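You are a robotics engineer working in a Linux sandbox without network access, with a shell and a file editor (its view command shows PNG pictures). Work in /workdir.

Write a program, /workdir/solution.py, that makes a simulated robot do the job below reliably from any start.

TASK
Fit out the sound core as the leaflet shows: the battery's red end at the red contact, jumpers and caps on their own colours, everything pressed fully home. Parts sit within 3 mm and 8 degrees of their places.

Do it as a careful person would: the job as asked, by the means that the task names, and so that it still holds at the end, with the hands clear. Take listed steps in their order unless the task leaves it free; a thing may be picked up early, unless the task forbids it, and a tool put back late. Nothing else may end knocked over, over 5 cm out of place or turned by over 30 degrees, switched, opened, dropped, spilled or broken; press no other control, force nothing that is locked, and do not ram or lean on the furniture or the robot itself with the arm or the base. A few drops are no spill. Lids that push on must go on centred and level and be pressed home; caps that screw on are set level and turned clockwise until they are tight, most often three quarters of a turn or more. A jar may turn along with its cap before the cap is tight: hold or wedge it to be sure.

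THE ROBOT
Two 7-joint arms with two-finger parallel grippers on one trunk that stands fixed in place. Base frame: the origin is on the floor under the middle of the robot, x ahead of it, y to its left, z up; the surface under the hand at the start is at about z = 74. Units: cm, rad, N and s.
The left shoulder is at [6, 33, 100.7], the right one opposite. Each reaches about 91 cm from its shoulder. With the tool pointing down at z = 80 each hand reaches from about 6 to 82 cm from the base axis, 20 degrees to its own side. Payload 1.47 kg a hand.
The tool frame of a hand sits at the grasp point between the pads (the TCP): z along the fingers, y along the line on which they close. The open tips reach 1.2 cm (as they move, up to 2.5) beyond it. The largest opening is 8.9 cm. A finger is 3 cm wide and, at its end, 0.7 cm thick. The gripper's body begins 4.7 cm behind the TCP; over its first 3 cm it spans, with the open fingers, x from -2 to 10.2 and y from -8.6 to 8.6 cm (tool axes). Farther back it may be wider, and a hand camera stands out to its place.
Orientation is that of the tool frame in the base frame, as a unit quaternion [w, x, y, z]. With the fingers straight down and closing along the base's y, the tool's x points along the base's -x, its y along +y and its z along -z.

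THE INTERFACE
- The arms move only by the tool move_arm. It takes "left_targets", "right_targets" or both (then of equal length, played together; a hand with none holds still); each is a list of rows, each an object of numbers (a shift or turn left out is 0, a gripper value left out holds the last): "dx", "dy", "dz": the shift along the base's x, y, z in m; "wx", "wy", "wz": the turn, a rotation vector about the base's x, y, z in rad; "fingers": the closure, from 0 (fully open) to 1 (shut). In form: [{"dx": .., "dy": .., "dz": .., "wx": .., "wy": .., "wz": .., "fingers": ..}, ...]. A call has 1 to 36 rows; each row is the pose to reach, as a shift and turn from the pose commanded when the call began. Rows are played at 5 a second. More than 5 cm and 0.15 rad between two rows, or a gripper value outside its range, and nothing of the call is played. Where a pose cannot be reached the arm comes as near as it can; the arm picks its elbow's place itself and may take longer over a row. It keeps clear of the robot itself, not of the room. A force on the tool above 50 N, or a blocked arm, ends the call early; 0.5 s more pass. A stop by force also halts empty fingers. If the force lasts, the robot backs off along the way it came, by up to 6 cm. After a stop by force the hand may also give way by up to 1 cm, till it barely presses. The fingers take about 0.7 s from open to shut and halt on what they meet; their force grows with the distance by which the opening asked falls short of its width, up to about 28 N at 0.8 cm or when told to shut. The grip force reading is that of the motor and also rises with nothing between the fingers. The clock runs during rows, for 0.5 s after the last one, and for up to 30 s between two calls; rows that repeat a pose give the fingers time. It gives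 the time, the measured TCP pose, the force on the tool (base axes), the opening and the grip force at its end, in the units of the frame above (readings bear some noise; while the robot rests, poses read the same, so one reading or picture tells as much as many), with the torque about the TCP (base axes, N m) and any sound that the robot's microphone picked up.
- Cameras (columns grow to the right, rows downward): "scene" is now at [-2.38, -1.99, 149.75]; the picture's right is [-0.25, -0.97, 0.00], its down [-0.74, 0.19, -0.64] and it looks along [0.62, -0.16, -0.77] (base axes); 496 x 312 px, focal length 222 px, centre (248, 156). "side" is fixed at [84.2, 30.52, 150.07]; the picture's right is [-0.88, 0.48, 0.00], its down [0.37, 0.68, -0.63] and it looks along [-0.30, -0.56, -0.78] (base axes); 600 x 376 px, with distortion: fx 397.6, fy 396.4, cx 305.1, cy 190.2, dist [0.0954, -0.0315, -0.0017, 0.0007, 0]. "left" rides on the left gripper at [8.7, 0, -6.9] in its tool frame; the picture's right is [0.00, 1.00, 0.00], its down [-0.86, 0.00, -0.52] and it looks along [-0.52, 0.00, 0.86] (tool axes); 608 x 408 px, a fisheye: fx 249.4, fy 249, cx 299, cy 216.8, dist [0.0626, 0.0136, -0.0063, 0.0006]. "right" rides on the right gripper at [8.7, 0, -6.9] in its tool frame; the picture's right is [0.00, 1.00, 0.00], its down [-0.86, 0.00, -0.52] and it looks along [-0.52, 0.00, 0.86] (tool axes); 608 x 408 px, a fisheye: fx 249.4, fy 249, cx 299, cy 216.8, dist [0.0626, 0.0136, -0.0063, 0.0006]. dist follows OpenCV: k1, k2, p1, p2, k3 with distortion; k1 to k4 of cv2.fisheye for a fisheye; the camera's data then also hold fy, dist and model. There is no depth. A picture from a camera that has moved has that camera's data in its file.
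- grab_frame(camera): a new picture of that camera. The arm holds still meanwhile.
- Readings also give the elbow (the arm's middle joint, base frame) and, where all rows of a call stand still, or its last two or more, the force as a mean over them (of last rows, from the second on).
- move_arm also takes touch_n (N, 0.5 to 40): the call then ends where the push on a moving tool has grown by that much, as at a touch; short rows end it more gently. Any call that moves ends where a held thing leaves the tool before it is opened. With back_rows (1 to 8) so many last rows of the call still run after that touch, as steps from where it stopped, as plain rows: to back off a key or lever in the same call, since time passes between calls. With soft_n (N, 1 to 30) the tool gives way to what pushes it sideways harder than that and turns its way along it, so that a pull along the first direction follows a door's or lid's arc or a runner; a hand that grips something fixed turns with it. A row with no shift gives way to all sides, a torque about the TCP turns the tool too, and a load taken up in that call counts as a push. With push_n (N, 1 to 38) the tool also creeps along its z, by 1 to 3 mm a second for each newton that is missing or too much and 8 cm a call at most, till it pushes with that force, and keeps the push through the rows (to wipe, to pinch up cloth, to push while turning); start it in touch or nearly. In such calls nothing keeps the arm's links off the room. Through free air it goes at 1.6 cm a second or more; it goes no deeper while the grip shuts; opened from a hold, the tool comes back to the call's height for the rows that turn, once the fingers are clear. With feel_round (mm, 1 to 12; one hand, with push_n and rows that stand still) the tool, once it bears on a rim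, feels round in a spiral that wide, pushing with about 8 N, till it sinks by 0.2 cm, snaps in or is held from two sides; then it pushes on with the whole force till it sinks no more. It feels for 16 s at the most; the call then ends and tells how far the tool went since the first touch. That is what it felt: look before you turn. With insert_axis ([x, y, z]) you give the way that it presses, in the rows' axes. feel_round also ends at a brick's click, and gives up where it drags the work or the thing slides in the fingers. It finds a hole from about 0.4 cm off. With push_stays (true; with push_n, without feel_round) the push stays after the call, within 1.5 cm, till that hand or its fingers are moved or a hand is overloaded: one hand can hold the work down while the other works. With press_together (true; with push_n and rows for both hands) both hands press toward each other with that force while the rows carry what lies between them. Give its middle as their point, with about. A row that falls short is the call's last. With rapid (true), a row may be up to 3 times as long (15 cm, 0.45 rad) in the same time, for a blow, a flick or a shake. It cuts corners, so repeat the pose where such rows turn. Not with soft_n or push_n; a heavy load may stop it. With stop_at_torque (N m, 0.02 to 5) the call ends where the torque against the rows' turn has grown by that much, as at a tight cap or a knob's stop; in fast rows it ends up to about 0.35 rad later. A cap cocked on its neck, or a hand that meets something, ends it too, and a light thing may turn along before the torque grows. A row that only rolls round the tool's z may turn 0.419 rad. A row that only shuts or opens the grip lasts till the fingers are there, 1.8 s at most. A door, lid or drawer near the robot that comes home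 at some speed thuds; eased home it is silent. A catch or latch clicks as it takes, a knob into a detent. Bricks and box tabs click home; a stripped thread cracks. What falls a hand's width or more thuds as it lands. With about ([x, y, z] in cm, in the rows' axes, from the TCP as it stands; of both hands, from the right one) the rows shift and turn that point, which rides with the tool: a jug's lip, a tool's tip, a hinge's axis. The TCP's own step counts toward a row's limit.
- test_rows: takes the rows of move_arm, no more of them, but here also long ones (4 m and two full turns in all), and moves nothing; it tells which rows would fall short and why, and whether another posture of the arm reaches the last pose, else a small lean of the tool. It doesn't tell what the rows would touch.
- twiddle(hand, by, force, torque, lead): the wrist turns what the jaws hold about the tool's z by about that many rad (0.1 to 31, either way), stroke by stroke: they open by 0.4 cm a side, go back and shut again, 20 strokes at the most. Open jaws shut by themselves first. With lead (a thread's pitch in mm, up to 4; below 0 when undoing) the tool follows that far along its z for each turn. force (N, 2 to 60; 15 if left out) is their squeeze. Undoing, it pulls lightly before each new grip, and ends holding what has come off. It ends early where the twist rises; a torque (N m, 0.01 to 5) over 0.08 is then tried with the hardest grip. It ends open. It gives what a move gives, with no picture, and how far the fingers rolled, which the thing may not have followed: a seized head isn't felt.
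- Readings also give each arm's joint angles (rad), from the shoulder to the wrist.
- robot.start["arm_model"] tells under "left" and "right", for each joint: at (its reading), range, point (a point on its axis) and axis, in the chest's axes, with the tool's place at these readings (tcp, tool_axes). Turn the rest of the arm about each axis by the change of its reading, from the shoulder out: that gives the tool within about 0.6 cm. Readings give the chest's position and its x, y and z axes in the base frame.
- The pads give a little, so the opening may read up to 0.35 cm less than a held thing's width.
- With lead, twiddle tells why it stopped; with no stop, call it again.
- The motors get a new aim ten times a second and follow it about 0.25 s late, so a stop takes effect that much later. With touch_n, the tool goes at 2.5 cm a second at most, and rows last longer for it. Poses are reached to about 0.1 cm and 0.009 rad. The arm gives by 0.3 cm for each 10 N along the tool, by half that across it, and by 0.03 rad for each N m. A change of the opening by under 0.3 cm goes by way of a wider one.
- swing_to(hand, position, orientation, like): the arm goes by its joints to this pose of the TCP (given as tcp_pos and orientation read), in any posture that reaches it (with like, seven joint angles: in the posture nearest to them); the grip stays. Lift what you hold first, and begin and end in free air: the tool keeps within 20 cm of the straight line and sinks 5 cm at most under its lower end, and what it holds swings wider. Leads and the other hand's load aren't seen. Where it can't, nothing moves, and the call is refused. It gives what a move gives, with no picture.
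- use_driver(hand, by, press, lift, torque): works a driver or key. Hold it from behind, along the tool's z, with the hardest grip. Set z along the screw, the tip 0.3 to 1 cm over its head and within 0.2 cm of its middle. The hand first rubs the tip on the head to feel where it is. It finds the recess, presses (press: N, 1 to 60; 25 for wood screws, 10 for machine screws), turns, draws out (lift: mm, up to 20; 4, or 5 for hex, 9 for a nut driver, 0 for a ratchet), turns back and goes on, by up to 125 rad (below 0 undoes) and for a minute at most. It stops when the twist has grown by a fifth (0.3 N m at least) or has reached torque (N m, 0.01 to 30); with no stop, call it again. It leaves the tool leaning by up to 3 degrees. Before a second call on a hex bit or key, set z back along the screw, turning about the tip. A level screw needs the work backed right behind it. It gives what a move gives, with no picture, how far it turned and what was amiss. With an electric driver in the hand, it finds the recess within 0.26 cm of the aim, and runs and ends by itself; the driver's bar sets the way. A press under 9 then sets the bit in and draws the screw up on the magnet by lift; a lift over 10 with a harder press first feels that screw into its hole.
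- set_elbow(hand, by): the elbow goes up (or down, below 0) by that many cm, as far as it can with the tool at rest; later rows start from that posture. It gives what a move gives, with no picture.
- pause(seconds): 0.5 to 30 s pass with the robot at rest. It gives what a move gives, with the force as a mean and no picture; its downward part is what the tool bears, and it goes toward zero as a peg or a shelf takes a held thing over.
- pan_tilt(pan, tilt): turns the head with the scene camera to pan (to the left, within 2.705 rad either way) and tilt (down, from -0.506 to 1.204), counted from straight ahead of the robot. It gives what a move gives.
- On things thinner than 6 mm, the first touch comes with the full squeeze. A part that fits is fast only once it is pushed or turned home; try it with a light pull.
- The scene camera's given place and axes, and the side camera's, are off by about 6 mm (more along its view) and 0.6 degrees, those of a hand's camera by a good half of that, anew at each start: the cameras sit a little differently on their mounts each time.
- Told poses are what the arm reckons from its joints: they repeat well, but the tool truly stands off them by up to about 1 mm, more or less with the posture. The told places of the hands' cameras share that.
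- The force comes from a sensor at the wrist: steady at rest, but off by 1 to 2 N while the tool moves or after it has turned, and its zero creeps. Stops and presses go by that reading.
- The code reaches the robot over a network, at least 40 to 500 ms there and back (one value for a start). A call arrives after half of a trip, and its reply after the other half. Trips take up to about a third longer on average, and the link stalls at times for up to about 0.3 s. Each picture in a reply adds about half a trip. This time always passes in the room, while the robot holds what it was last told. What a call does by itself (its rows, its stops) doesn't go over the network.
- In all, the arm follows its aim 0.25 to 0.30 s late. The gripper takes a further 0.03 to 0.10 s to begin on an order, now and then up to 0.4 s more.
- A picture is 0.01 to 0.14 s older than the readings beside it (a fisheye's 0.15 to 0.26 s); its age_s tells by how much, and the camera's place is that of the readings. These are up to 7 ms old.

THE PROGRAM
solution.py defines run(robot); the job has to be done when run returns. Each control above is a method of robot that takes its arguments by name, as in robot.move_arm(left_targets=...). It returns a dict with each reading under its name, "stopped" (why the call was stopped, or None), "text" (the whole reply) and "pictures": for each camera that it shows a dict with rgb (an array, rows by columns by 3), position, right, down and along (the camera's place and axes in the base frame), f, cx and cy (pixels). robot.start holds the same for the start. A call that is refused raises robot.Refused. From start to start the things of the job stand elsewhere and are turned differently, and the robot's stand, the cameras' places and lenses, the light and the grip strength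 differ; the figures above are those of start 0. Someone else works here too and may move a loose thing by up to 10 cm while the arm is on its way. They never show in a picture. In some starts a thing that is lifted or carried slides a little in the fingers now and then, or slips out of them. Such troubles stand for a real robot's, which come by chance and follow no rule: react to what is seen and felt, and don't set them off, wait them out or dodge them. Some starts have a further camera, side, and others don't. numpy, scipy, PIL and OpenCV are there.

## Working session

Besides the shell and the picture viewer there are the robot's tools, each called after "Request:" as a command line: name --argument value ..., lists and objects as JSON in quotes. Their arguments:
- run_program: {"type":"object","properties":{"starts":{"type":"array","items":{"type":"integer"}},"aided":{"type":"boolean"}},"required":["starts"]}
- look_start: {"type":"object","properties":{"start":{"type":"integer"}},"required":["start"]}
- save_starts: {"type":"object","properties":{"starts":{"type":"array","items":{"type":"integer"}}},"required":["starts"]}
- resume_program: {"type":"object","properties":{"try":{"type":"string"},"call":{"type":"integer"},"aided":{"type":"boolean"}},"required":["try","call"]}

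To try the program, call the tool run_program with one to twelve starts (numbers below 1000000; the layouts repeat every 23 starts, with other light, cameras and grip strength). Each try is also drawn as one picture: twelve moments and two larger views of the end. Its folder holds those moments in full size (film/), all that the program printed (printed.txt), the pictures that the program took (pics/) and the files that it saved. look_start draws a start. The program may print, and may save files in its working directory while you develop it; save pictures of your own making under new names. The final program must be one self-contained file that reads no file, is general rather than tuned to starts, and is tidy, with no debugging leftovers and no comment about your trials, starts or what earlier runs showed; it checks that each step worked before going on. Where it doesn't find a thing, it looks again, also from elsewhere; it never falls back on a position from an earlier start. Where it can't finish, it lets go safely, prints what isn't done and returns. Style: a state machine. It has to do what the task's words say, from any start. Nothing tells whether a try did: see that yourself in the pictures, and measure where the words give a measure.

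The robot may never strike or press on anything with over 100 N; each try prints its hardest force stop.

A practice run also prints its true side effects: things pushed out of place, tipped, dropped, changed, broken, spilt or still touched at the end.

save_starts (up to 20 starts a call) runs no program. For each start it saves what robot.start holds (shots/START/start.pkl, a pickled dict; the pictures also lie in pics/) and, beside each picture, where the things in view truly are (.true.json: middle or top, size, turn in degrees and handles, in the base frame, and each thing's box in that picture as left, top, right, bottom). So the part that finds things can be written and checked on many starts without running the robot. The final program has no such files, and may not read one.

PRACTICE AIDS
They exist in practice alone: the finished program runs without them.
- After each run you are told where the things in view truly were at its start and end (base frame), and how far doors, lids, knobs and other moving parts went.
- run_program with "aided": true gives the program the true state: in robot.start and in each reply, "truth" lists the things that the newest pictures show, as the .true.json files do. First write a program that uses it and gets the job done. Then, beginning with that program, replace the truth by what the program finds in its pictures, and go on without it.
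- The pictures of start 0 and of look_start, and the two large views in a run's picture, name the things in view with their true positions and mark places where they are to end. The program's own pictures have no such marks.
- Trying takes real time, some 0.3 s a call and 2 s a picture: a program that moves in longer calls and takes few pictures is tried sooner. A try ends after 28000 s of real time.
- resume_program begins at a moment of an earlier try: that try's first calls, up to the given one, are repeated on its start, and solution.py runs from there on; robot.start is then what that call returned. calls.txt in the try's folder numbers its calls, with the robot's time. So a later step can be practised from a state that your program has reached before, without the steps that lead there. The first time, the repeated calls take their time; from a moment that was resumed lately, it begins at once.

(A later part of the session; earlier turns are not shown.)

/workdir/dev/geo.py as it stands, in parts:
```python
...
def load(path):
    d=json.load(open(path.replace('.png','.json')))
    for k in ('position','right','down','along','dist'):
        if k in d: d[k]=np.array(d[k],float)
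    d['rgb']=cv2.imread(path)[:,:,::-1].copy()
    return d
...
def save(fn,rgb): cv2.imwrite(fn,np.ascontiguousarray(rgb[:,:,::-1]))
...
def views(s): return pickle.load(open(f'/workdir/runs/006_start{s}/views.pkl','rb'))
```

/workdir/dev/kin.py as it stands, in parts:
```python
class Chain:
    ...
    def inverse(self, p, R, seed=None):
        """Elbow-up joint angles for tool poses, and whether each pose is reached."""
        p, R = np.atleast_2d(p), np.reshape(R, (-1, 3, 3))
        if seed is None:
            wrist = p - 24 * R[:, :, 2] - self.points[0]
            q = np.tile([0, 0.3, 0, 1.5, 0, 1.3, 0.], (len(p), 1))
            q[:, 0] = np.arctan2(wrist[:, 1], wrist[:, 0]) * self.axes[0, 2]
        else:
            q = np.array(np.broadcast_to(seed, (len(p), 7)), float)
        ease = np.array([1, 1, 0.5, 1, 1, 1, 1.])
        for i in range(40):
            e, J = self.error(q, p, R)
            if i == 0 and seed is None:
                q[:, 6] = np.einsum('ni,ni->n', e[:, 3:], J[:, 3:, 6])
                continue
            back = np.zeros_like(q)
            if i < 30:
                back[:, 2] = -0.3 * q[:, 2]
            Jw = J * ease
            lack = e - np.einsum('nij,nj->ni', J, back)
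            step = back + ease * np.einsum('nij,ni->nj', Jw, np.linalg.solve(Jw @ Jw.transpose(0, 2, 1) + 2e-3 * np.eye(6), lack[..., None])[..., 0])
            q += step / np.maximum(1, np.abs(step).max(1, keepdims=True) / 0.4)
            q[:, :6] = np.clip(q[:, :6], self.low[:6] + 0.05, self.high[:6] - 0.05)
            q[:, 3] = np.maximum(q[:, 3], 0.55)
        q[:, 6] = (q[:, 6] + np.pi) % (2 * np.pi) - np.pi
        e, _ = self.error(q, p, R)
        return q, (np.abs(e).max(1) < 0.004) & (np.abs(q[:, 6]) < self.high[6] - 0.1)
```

View /workdir/pics/a.png

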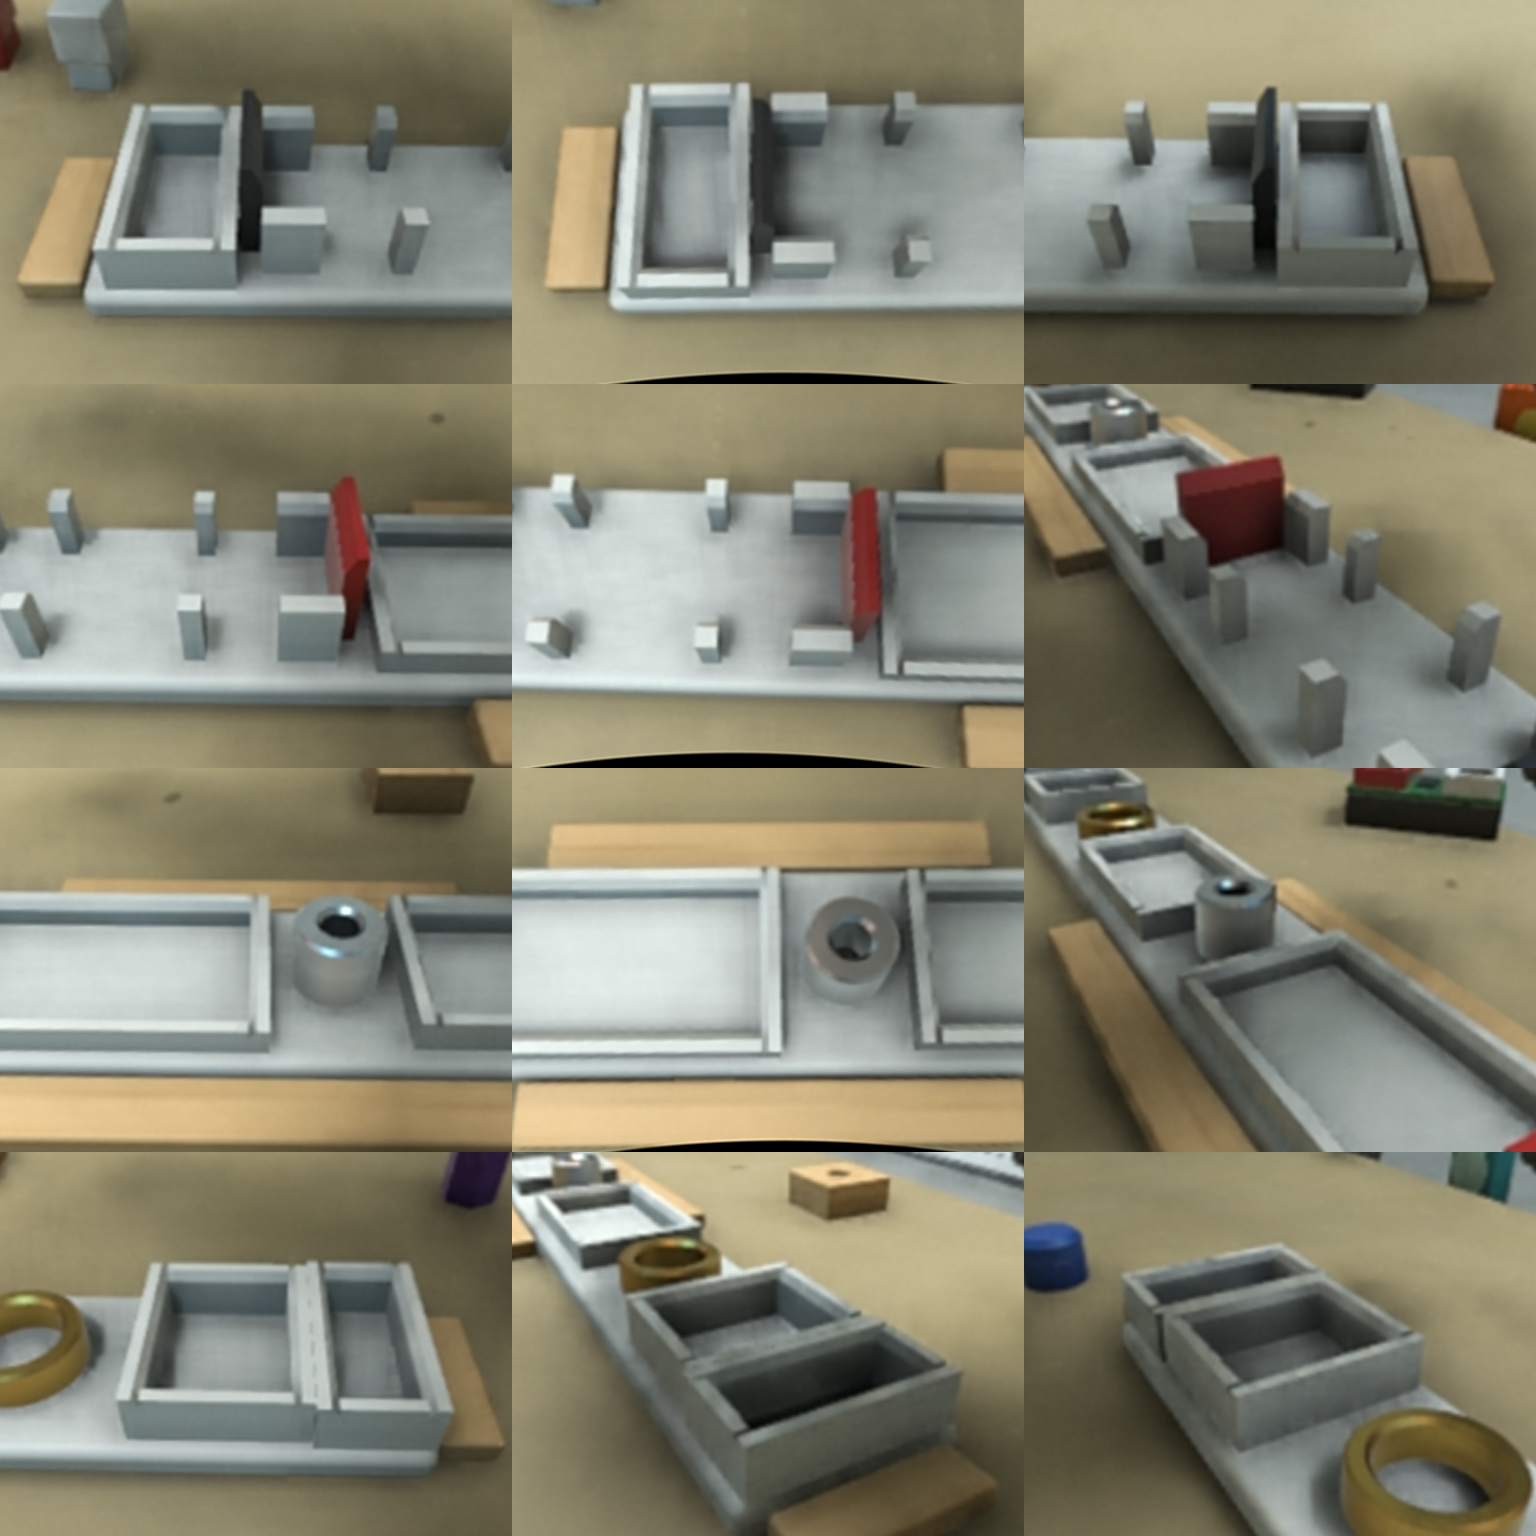

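```bash
cd /workdir; mkdir -p src; cat > src/10_base.py <<'E'
"""Fits out the sound core in the leaflet's order.

Lengths are in cm and poses are 4 x 4 matrices in the base frame. A part's own frame lies in the middle
of its underside as it is fitted, with x along the spine from the speaker towards the lens.
"""
import itertools

import cv2
import numpy as np
from scipy.spatial import cKDTree
from scipy.spatial.transform import Rotation

X, Y, Z = np.eye(3)
HANDS = ('left', 'right')


# ---------------------------------------------------------------- poses

def unit(v):
    return v / np.maximum(np.linalg.norm(v, axis=-1, keepdims=True), 1e-12)


def pose(R=np.eye(3), at=(0, 0, 0)):
    R, at = np.asarray(R, float), np.asarray(at, float)
    T = np.zeros(np.broadcast_shapes(R.shape[:-2], at.shape[:-1]) + (4, 4))
    T[..., :3, :3], T[..., :3, 3], T[..., 3, 3] = R, at, 1
    return T


def shift(x=0., y=0., z=0.):
    return pose(at=(x, y, z))


def turn(axis, degrees):
    return pose(Rotation.from_rotvec(np.radians(np.asarray(degrees, float))[..., None] * axis).as_matrix())


def inv(T):
    R = np.swapaxes(T[..., :3, :3], -1, -2)
    return pose(R, -(R @ T[..., :3, 3:])[..., 0])


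def apply(T, points):
    """Moves one point or a list of points by one pose or by each of many poses."""
    points = np.asarray(points)
    moved = points @ np.swapaxes(T[..., :3, :3], -1, -2)
    return moved + (T[..., :3, 3] if points.ndim == 1 else T[..., None, :3, 3])


def twist(delta, about=(0, 0, 0)):
    """The motion of a shift delta[:3] and a turn delta[3:] round the point `about`."""
    delta, about = np.asarray(delta, float), np.asarray(about, float)
    R = Rotation.from_rotvec(delta[..., 3:]).as_matrix()
    return pose(R, about + delta[..., :3] - (R @ about[..., None])[..., 0])


def untwist(T, about=(0, 0, 0)):
    about = np.asarray(about, float)
    return np.r_[apply(T, about) - about, Rotation.from_matrix(T[:3, :3]).as_rotvec()]


def angle_between(A, B):
    """The turn from one pose to another, in degrees."""
    trace = np.einsum('...ij,...ij->...', A[..., :3, :3], B[..., :3, :3])
    return np.degrees(np.arccos(np.clip((trace - 1) / 2, -1, 1)))


def swing_onto(a, b):
    """The least turn that takes the direction a to the direction b."""
    axis = np.cross(a, b)
    if np.linalg.norm(axis) < 1e-9:
        axis = np.cross(a, X if abs(a[0]) < 0.9 else Y)
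    return turn(unit(axis), np.degrees(np.arccos(np.clip(np.dot(a, b), -1, 1))))

E
cat > src/20_mesh.py <<'E'

# ---------------------------------------------------------------- shapes

class Solid:
    """A surface through a series of rings: from the underside outwards, up, and in again over the top."""

    def __init__(self, rings, paint, rounding=0.):
        self.rings, self.rounding = np.asarray(rings, float), rounding
        self.paint = [paint] * (len(rings) - 1) if isinstance(paint, str) else paint

    def moved(self, T):
        return Solid(apply(T, self.rings), self.paint, self.rounding)


def frame(profile, paint, at=(0, 0), rounding=0.):
    """A rectangular solid; the profile lists half length, half width and height."""
    rings = [[(at[0] + i * a, at[1] + j * b, z) for i, j in ((1, -1), (1, 1), (-1, 1), (-1, -1))]
             for a, b, z in profile]
    return Solid(rings, paint, rounding)


def box(length, width, low, high, paint, at=(0, 0), rounding=0.):
    a, b = length / 2, width / 2
    return frame([(0, 0, low), (a, b, low), (a, b, high), (0, 0, high)], paint, at, rounding)


def lathe(profile, paint, at=(0, 0), sides=24):
    """A round solid; the profile lists radius and height."""
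    a = np.arange(sides) * 2 * np.pi / sides
    return Solid([np.c_[at[0] + r * np.cos(a), at[1] + r * np.sin(a), np.full(sides, z)] for r, z in profile], paint)


def pocket(length, width, low, high, wall, lead, paint, x):
    """Four walls round a hollow of that length and width, with a lead-in at their top."""
    a, b = length / 2, width / 2
    return frame([(a, b, low), (a + wall, b + wall, low), (a + wall, b + wall, high), (a + lead, b + lead, high),
                  (a, b, high - lead), (a, b, low)], paint, (x, 0))


class Shape:
    """Solids as faces to hide things behind, with points along their edges and over their surface."""

    def __init__(self, solids, spacing=0.12, grain=0.2):
        quads, paints, edges = [], [], []
        for solid in solids:
            r, s = solid.rings, np.roll(solid.rings, -1, 1)
            faces = np.stack([r[:-1], s[:-1], s[1:], r[1:]], 2)
            normals = unit(np.cross(faces[:, :, 2] - faces[:, :, 0], faces[:, :, 3] - faces[:, :, 1]))
            quads.append(faces.reshape(-1, 4, 3))
            paints += [p for p in solid.paint for _ in r[0]]
            for k, j in np.ndindex(normals.shape[:2]):
                pairs = [(r[k + 1, j], normals[k, j - 1], False)]
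                if k:
                    pairs.append((s[k, j], normals[k - 1, j], solid.paint[k] != solid.paint[k - 1]))
                for end, other, border in pairs:
                    bend = normals[k, j] @ other
                    if border or bend < 0.9999:
                        edges.append(np.r_[r[k, j], end, normals[k, j], other, border or bend < 0.85, solid.rounding])
        self.quads, self.paints, self.lines = np.concatenate(quads), np.array(paints), np.array(edges)
        areas = np.cross(self.quads[:, 2] - self.quads[:, 0], self.quads[:, 3] - self.quads[:, 1]) / 2
        self.normals = unit(areas)
        self.corners = np.unique(self.quads.reshape(-1, 3).round(4), axis=0)
        self.low, self.high = self.corners.min(0), self.corners.max(0)
        self.middle = (self.low + self.high) / 2
        self.radius = np.linalg.norm(self.corners - self.middle, axis=1).max()
        self.sample_edges(spacing)
        self.sample_surface(np.linalg.norm(areas, axis=1), grain)

    def sample_edges(self, spacing):
        lengths = np.linalg.norm(self.lines[:, 3:6] - self.lines[:, :3], axis=1)
        counts = np.maximum(1, np.round(lengths / spacing)).astype(int)
        self.line_of = np.repeat(np.arange(len(counts)), counts)
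        self.share = np.concatenate([(np.arange(n) + 0.5) / n for n in counts])
        line = self.lines[self.line_of]
        self.along = unit(line[:, 3:6] - line[:, :3])
        self.sides = line[:, 6:12].reshape(-1, 2, 3)
        self.crease, self.rounding = line[:, 12] > 0, line[:, 13]
        self.edge = line[:, :3] + self.share[:, None] * (line[:, 3:6] - line[:, :3])
        self.span = (lengths / counts)[self.line_of]

    def sample_surface(self, areas, grain):
        count = int(areas.sum() / grain ** 2)
        steps = np.arange(count) + 0.5
        face = np.searchsorted(np.cumsum(areas), steps / count * areas.sum())
        q = self.quads[face]
        w0, w1 = np.linalg.norm(q[:, 1] - q[:, 0], axis=1), np.linalg.norm(q[:, 2] - q[:, 3], axis=1)
        u, t = steps * 0.7548776662 % 1, steps * 0.5698402910 % 1
        v = t * (w0 + w1) / (w0 + np.sqrt((1 - t) * w0 ** 2 + t * w1 ** 2) + 1e-12)
        weights = np.c_[(1 - u) * (1 - v), u * (1 - v), u * v, (1 - u) * v]
        self.skin = np.einsum('nk,nki->ni', weights, q)
        self.skin_normal, self.skin_paint, self.skin_area = self.normals[face], self.paints[face], grain ** 2
        cloud = np.r_[self.corners, self.edge[self.crease], self.skin]
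        self.cloud = cloud[np.unique(np.floor(cloud / grain + 0.37), axis=0, return_index=True)[1]]

    def hides(self, eye, points, slack=0.03):
        """Which of the points lie behind this shape as seen from the eye (all in the shape's frame)."""
        height = np.einsum('fi,fi->f', eye - self.quads[:, 0], self.normals)
        hidden = np.zeros(len(points), bool)
        rays = (points - eye).astype(np.float32)
        to_middle = self.middle - eye
        near = np.flatnonzero(np.linalg.norm(np.cross(unit(rays), to_middle), axis=1) < self.radius)
        quads = self.quads[height > 0] - eye
        if len(near) and len(quads):
            rays = rays[near]
            inside = rays @ self.normals[height > 0].T.astype(np.float32) + height[height > 0] < -slack
            for k in range(4):
                inside &= rays @ np.cross(quads[:, k], quads[:, k - 3]).T.astype(np.float32) <= 1e-6
            hidden[near] = inside.any(1)
        return hidden

    def outline(self, eye):
        """The edge points that show from the eye: index, place, and the way in which their picture moves."""
        facing = np.einsum('nki,ni->nk', self.sides, unit(eye - self.edge)) > 0
        rim = facing[:, 0] != facing[:, 1]
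        index = np.flatnonzero(rim | (facing[:, 0] & self.crease))
        index = index[~self.hides(eye, self.edge[index])]
        at, outward, rim = self.edge[index], self.sides[index].sum(1), rim[index]
        across = unit(np.cross(eye - at, self.along[index]))
        across *= np.where(np.einsum('ni,ni->n', across, outward) < 0, -1, 1)[:, None]
        at = at + self.rounding[index, None] * (np.where(rim[:, None], across, unit(outward)) - outward)
        return index, at, across, rim

E
cat > src/30_view.py <<'E'

# ---------------------------------------------------------------- pictures

class View:
    """One picture with its camera; `mount` is how far that camera truly stands off its told place."""

    def __init__(self, picture, mount=np.eye(4), hand=None, hiders=()):
        self.rgb = np.asarray(picture['rgb'], np.float32)
        self.focal = np.array([picture['f'], picture.get('fy', picture['f'])])
        self.centre = np.array([picture['cx'], picture['cy']])
        self.fisheye = picture.get('model') == 'fisheye'
        self.dist = picture.get('dist')
        axes = np.array([picture['right'], picture['down'], picture['along']], float).T
        self.told = pose(Rotation.from_matrix(axes).as_matrix(), picture['position'])
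        self.hand, self.hiders = hand, list(hiders)
        self.set_mount(mount)

    def set_mount(self, mount):
        self.pose = self.told @ mount
        self.eye = self.pose[:3, 3]

    def project(self, points):
        c = (points - self.eye) @ self.pose[:3, :3]
        if not self.fisheye:
            return self.centre + self.focal * c[..., :2] / np.maximum(c[..., 2:], 1e-3)
        r = np.maximum(np.hypot(c[..., 0], c[..., 1]), 1e-9)
        a = np.arctan2(r, c[..., 2])
        k, a2 = self.dist, a * a
        bent = a * (1 + a2 * (k[0] + a2 * (k[1] + a2 * (k[2] + a2 * k[3]))))
        return self.centre + self.focal * c[..., :2] * (bent / r)[..., None]

    def holds(self, pixels, border=6):
        """Whether pixels lie in the picture, inside the lens circle and off the gripper's housing."""
        u, v = pixels[..., 0], pixels[..., 1]
        height, width = self.rgb.shape[:2]
        inside = (u > border) & (v > border) & (u < width - border) & (v < height - border)
        if self.fisheye:
            inside &= np.hypot(u - self.centre[0], v - self.centre[1]) < 1.12 * self.focal[0] - border
            inside &= v < self.centre[1] + 0.58 * self.focal[1] - border
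        return inside

    def sample(self, pixels, image=None):
        flat = pixels.reshape(len(pixels), -1, 2).astype(np.float32)
        image = self.rgb if image is None else image
        found = cv2.remap(image, flat, None, cv2.INTER_CUBIC, borderMode=cv2.BORDER_REPLICATE)
        return found.reshape(pixels.shape[:-1] + image.shape[2:])

    def clear(self, points, hiders=()):
        """Which points show in the picture, with the fingers and the given shapes in the way."""
        seen = self.holds(self.project(points))
        for shape, T in itertools.chain(self.hiders, hiders):
            back = inv(T)
            seen[seen] = ~shape.hides(apply(back, self.eye), apply(back, points[seen]), 0.06)
        return seen


class Edges:
    """A shape's edges in one picture, each point with the colour steps that were found across it."""

    def __init__(self, view, shape, T, reach, hiders=(), keep=None):
        index, at, across, rim = shape.outline(apply(inv(T), view.eye))
        at, across, along = apply(T, at), across @ T[:3, :3].T, shape.along[index] @ T[:3, :3].T
        seen = np.ones(len(at), bool) if keep is None else keep(at)
        seen[seen] = view.clear(at[seen], hiders)
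        self.view, self.index, self.at, self.rim = view, index[seen], at[seen], rim[seen]
        self.pixels = view.project(self.at)
        normal = (view.project(self.at + 0.01 * across[seen]) - self.pixels) / 0.01
        tangent = (view.project(self.at + 0.01 * along[seen]) - self.pixels) / 0.01
        self.gain = across[seen] * np.linalg.norm(normal, axis=1, keepdims=True)
        self.weight = np.minimum(1, shape.span[self.index] * np.linalg.norm(tangent, axis=1) / 3)
        self.normal = unit(normal)
        self.steps, self.strength = np.zeros((2, len(self.at), 4))
        if len(self.at):
            self.find_steps(unit(tangent), reach)

    def find_steps(self, tangent, reach):
        offsets = np.arange(-reach - 1, reach + 1.1, 0.5)
        line = self.pixels[:, None] + offsets[:, None] * self.normal[:, None]
        strips = [self.view.sample(line + k * tangent[:, None]) for k in (-1.2, 0, 1.2)]
        colour = sum(strips) / 3

        def contrast(change, level):
            grey = change.mean(-1, keepdims=True)
            return np.linalg.norm(grey + 1.5 * (change - grey), axis=-1) / (level.mean(-1) + 40)

        slope = contrast(colour[:, 2:] - colour[:, :-2], colour[:, 1:-1])
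        sideways = contrast(strips[2] - strips[0], colour)[:, 2:-2] / 2.4
        before, here, after = slope[:, :-2], slope[:, 1:-1], slope[:, 2:]
        top = (here > before) & (here >= after)
        place = offsets[2:-2] + 0.25 * (before - after) / np.minimum(before + after - 2 * here, -1e-9) * top
        size = np.maximum(here - 1.5 * sideways, 0) * top
        best = np.argsort(-size, axis=1)[:, :4]
        size = np.take_along_axis(size, best, 1)
        self.steps = np.take_along_axis(place, best, 1)
        self.strength = size ** 2 / (size ** 2 + 0.035 ** 2) * (0.6 + 0.4 * size / (size[:, :1] + 1e-9))

    def motion(self, about):
        """How far each point moves across its edge, in pixels, with a twist round `about`."""
        return np.hstack([self.gain, np.cross(self.at - about, self.gain)])

    def agreement(self, blur=0.8):
        return (self.strength * np.exp(-0.5 * (self.steps / blur) ** 2)).max(1, initial=0)


def settle(J, edges, stiffness, blurs, pull=None):
    """The change of the unknowns that lays the edges on their colour steps, and what is known of it."""
    steps, strength, weight = (np.concatenate([getattr(e, k) for e in edges]) for k in ('steps', 'strength', 'weight'))
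    pull = np.zeros(J.shape[1]) if pull is None else pull
    delta, known = np.zeros(J.shape[1]), stiffness
    for blur in blurs:
        for _ in range(3):
            odds = strength * np.exp(-0.5 * ((steps - (J @ delta)[:, None]) / blur) ** 2)
            odds *= (weight / (odds.sum(1) + 0.15) / max(blur, 1) ** 2)[:, None]
            known = (J.T * odds.sum(1)) @ J + stiffness
            delta = np.linalg.solve(known, J.T @ (odds * steps).sum(1) + stiffness @ pull)
    return delta, known


def spread(shifts, degrees):
    """The stiffness of a pose that is known to within those shifts and turns."""
    return np.diag(1 / np.r_[np.broadcast_to(shifts, 3), np.radians(np.broadcast_to(degrees, 3))] ** 2)


def fit(views, shape, T, stiffness, hiders=(), reaches=(5, 3, 2), keep=None):
    """Refines a pose on the edges in the pictures; gives it with the share of its edges that were found."""
    first = T
    for reach in reaches:
        about = apply(T, shape.middle)
        edges = [Edges(view, shape, T, reach, hiders, keep) for view in views]
        J = np.vstack([e.motion(about) for e in edges])
        delta, _ = settle(J, edges, stiffness, (reach / 2.5, reach / 3.5), untwist(first @ inv(T), about))
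        T = twist(delta, about) @ T
    edges = [Edges(view, shape, T, 2, hiders, keep) for view in views]
    weight = np.concatenate([e.weight * np.where(e.rim, 1, 0.5) for e in edges])
    return T, weight @ np.concatenate([e.agreement() for e in edges]) / max(weight.sum(), 5)

E
cat > dev/models0.py <<'E'
def disc_x(r,x,z,paint,t=0.01):
    return [lathe([(0,x-t),(r,x-t),(r,x+t),(0,x+t)],paint).moved(shift(z=z)@turn(Y,s)) for s in (90,-90)]
M={}
def reg(name,**P):
    def d(f): M[name]=(f,P); return f
    return d
@reg('speaker',L=1.2,W=2.6,rd=0.15,r=1.15,r2=0.42)
def _(L,W,rd,r,r2): return [box(L,W,0,W,'black',rounding=rd)]+[lathe([(r+.01,L/2),(r,L/2+.01),(r2,L/2+.01),(0,L/2+.01)],['cone','cone','steel']).moved(shift(z=W/2)@turn(Y,s)) for s in(90,-90)]
@reg('lens block',L=1.1,W=2.6,rd=0.15,r=1.05)
def _(L,W,rd,r): return [box(L,W,0,W,'teal',rounding=rd)]+[lathe([(r+.02,L/2),(r,L/2),(0,L/2)],['teal','glass']).moved(shift(z=W/2)@turn(Y,s)) for s in(90,-90)]
@reg('copper light module',L=2.0,W=2.4,t=0.18,c=1.6,r=0.45)
def _(L,W,t,c,r): return [box(t,W,0,W,'copper',(x,0)) for x in np.linspace(-L/2+t/2,L/2-t/2,6)]+[box(L-t,c,(W-c)/2,(W+c)/2,'copper')]+[lathe([(r+.02,L/2),(r,L/2),(0,L/2)],['copper','yellow']).moved(shift(z=W/2)@turn(Y,s)) for s in(90,-90)]
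@reg('purple crystal',r=0.68,h=1.8,H=2.6)
def _(r,h,H): return [lathe([(0,0),(r,0),(r,h),(0,H)],'purple',sides=6)]
@reg('crystal cage',r=1.4,ri=1.05,h1=0.8,h2=2.8,H=3.9,c=0.15,bw=0.4,b0=1.1,b1=1.35)
def _(r,ri,h1,h2,H,c,bw,b0,b1): return [lathe([(ri,h1),(ri,.1),(ri+.1,0),(r,0),(r,h1),(ri,h1)],'brass'),lathe([(0,h2),(r,h2),(r,H-c),(r-c,H),(0,H)],'brass')]+[box(b1-b0,bw,h1,h2,'brass',((b0+b1)/2,0)).moved(turn(Z,a)) for a in range(0,360,60)]
@reg('green battery',L=6.5,r=0.9,red=1.2,r2=0.4)
def _(L,r,red,r2): return [lathe([(0,-L/2),(r,-L/2),(r,L/2-red),(r,L/2),(r2,L/2),(0,L/2)],['green','green','red','red','steel']).moved(shift(z=r)@turn(Y,90))]
@reg('battery clip',L=1.0,W=2.7,H=2.3,t=0.35,tt=0.35)
def _(L,W,H,t,tt): return [box(L,W,H-tt,H,'yellow')]+[box(L,t,0,H-tt,'yellow',(0,s*(W-t)/2)) for s in(1,-1)]
@reg('sound card',L=4.8,W=2.4,h0=1.1,h1=1.3,H=1.9,xs=1.35,a=1.05,b=1.45,wall=0.3,lead=0.12,cl=0.7,cw=1.2)
def _(L,W,h0,h1,H,xs,a,b,wall,lead,cl,cw): return [frame([(0,0,0),(L/2,W/2,0),(L/2,W/2,h0),(L/2,W/2,h1),(0,0,h1)],['black','black','green','green']),pocket(a,b,h1,H,wall,lead,'red',-xs),pocket(a,b,h1,H,wall,lead,'white',xs),box(cl,cw,h1,h1+.1,'black')]
@reg('red jumper',L=1.2,W=1.6,H=1.95,h=0.7,a=1.0,b=1.4,rd=0.08)
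def _(L,W,H,h,a,b,rd): return [box(L,W,h,H,'red',rounding=rd),box(a,b,0,h,'red')]
@reg('cutoff pin',r=0.7,h=0.9,H=2.1,rs=0.28,c=0.12)
def _(r,h,H,rs,c): return [lathe([(0,0),(rs-.08,0),(rs,.08),(rs,h),(r,h),(r,H-c),(r-c,H),(0,H)],'steel')]
@reg('switch block',L=4.0,W=2.2,h=1.5,H=2.3,xs=1.1,r=0.75,rs=0.3,rd=0.08)
def _(L,W,h,H,xs,r,rs,rd): return [box(L,W,0,h,'slate',rounding=rd)]+[lathe([(r+.02,h),(r,h),(rs,h),(rs,H-.08),(rs-.08,H),(0,H)],['slate']+[p]*4,(x,0)) for p,x in(('orange',-xs),('blue',xs))]
@reg('orange button cap',r=0.75,H=1.2,c=0.15,rh=0.32,lead=0.1)
def _(r,H,c,rh,lead): return [lathe([(0,.8),(rh,.8),(rh,lead),(rh+lead,0),(r,0),(r,H-c),(r-c,H),(0,H)],'orange')]
M['blue button cap']=M['orange button cap']
def build(name,**over):
    f,P=M[name]; return Shape(f(**{**P,**over}))
E
cat > dev/eng.py <<'E'
import sys,glob,json,pickle,time,os
sys.path.insert(0,'/workdir/dev')
import geo
from geo import save
for f in sorted(glob.glob('/workdir/src/*.py')): exec(compile(open(f).read(),f,'exec'))
np.set_printoptions(precision=3,suppress=True,linewidth=170)
def truth(s):
    seen={}
    for f in sorted(glob.glob(f'/workdir/shots/{s}/pics/*.true.json')):
        for t in json.load(open(f))['things']: seen[(t['name'],tuple(t['centre']))]=t
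    return list(seen.values())
def overlay(view,items,centre,half,n=256,hiders=(),gamma=.8):
    c=view.project(np.asarray(centre,float)); k=half*249/np.linalg.norm(centre-view.eye); s=n/(2*k)
    A=np.array([[s,0,n/2-s*c[0]],[0,s,n/2-s*c[1]]])
    im=cv2.warpAffine(view.rgb,A,(n,n),flags=cv2.INTER_CUBIC); im=(255*(np.clip(im,0,255)/255)**gamma).astype(np.uint8)
    for shape,T in items:
        e=Edges(view,shape,T,2,hiders); a=e.agreement()
        for p,g in zip(e.pixels@A[:,:2].T+A[:,2],a):
            cv2.circle(im,(int(p[0]*16),int(p[1]*16)),10,(0,255,0) if g>.4 else (255,0,255),-1,cv2.LINE_AA,4)
    return im
def sheet(ims,cols,fn):
    ims=list(ims)+[np.zeros_like(ims[0])]*(-len(ims)%cols)
    save(fn,np.vstack([np.hstack(ims[i:i+cols]) for i in range(0,len(ims),cols)]))
E
cat > dev/cal0.py <<'E'
from eng import *
exec(open('/workdir/dev/models0.py').read())
def true_pose(t,shape):
    R=turn(Z,t['yaw']); return shift(*t['centre'])@R@shift(*-shape.middle)
out={}
for s in (0,2,9):
  V=geo.views(s); TT=truth(s)
  for h in('left','right'):
    obs=[]
    for v in V:
        if v['hand']!=h or v['name'] not in M: continue
        t=[t for t in TT if np.allclose(t['centre'],v['centre'])][0]
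        if t['tilt'] or 'pin' in t['name']: continue
        sh=build(t['name']); obs.append((View(v),sh,true_pose(t,sh)))
    if not obs: continue
    mount=np.eye(4)
    for reach in (14,12,8,6,4,3,2):
        E=[];J=[]
        for v,sh,T in obs:
            v.set_mount(mount); e=Edges(v,sh,T,reach); E.append(e)
            m=-e.motion(v.eye); R=v.pose[:3,:3]; J.append(np.hstack([m[:,:3]@R,m[:,3:]@R]))
        d,k=settle(np.vstack(J),E,spread(.5,.5),(reach/2.5,reach/3.5),-untwist(mount))
        mount=mount@twist(d)
    u=untwist(mount); print(s,h,len(obs),u[:3],np.degrees(u[3:]),np.mean(np.concatenate([e.agreement() for e in E]))); out[s,h]=mount
    if (s,h)==(0,'right'): sheet([overlay(v,[(sh,T)],apply(T,sh.middle),sh.radius*1.1) for v,sh,T in obs[::2]][:30],6,'/workdir/pics/a.png')
pickle.dump(out,open('/workdir/dev/mounts.pkl','wb'))
E
cd dev; time python3 cal0.py
```

```text
0 left 17 [-0.17   0.139 -0.28 ] [-0.539  0.73   0.089] 0.4843509260072011
0 right 58 [ 0.019  0.031 -0.247] [-0.194 -0.944  0.058] 0.3859181521406556
2 left 9 [-0.252  0.085 -0.337] [-0.224  0.15   0.633] 0.4922408153550072
9 left 9 [ 0.362 -0.029  0.272] [ 0.151 -0.065 -0.87 ] 0.4563309192157131
real	0m3.798s
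user	0m3.181s
sys	0m0.646s
```

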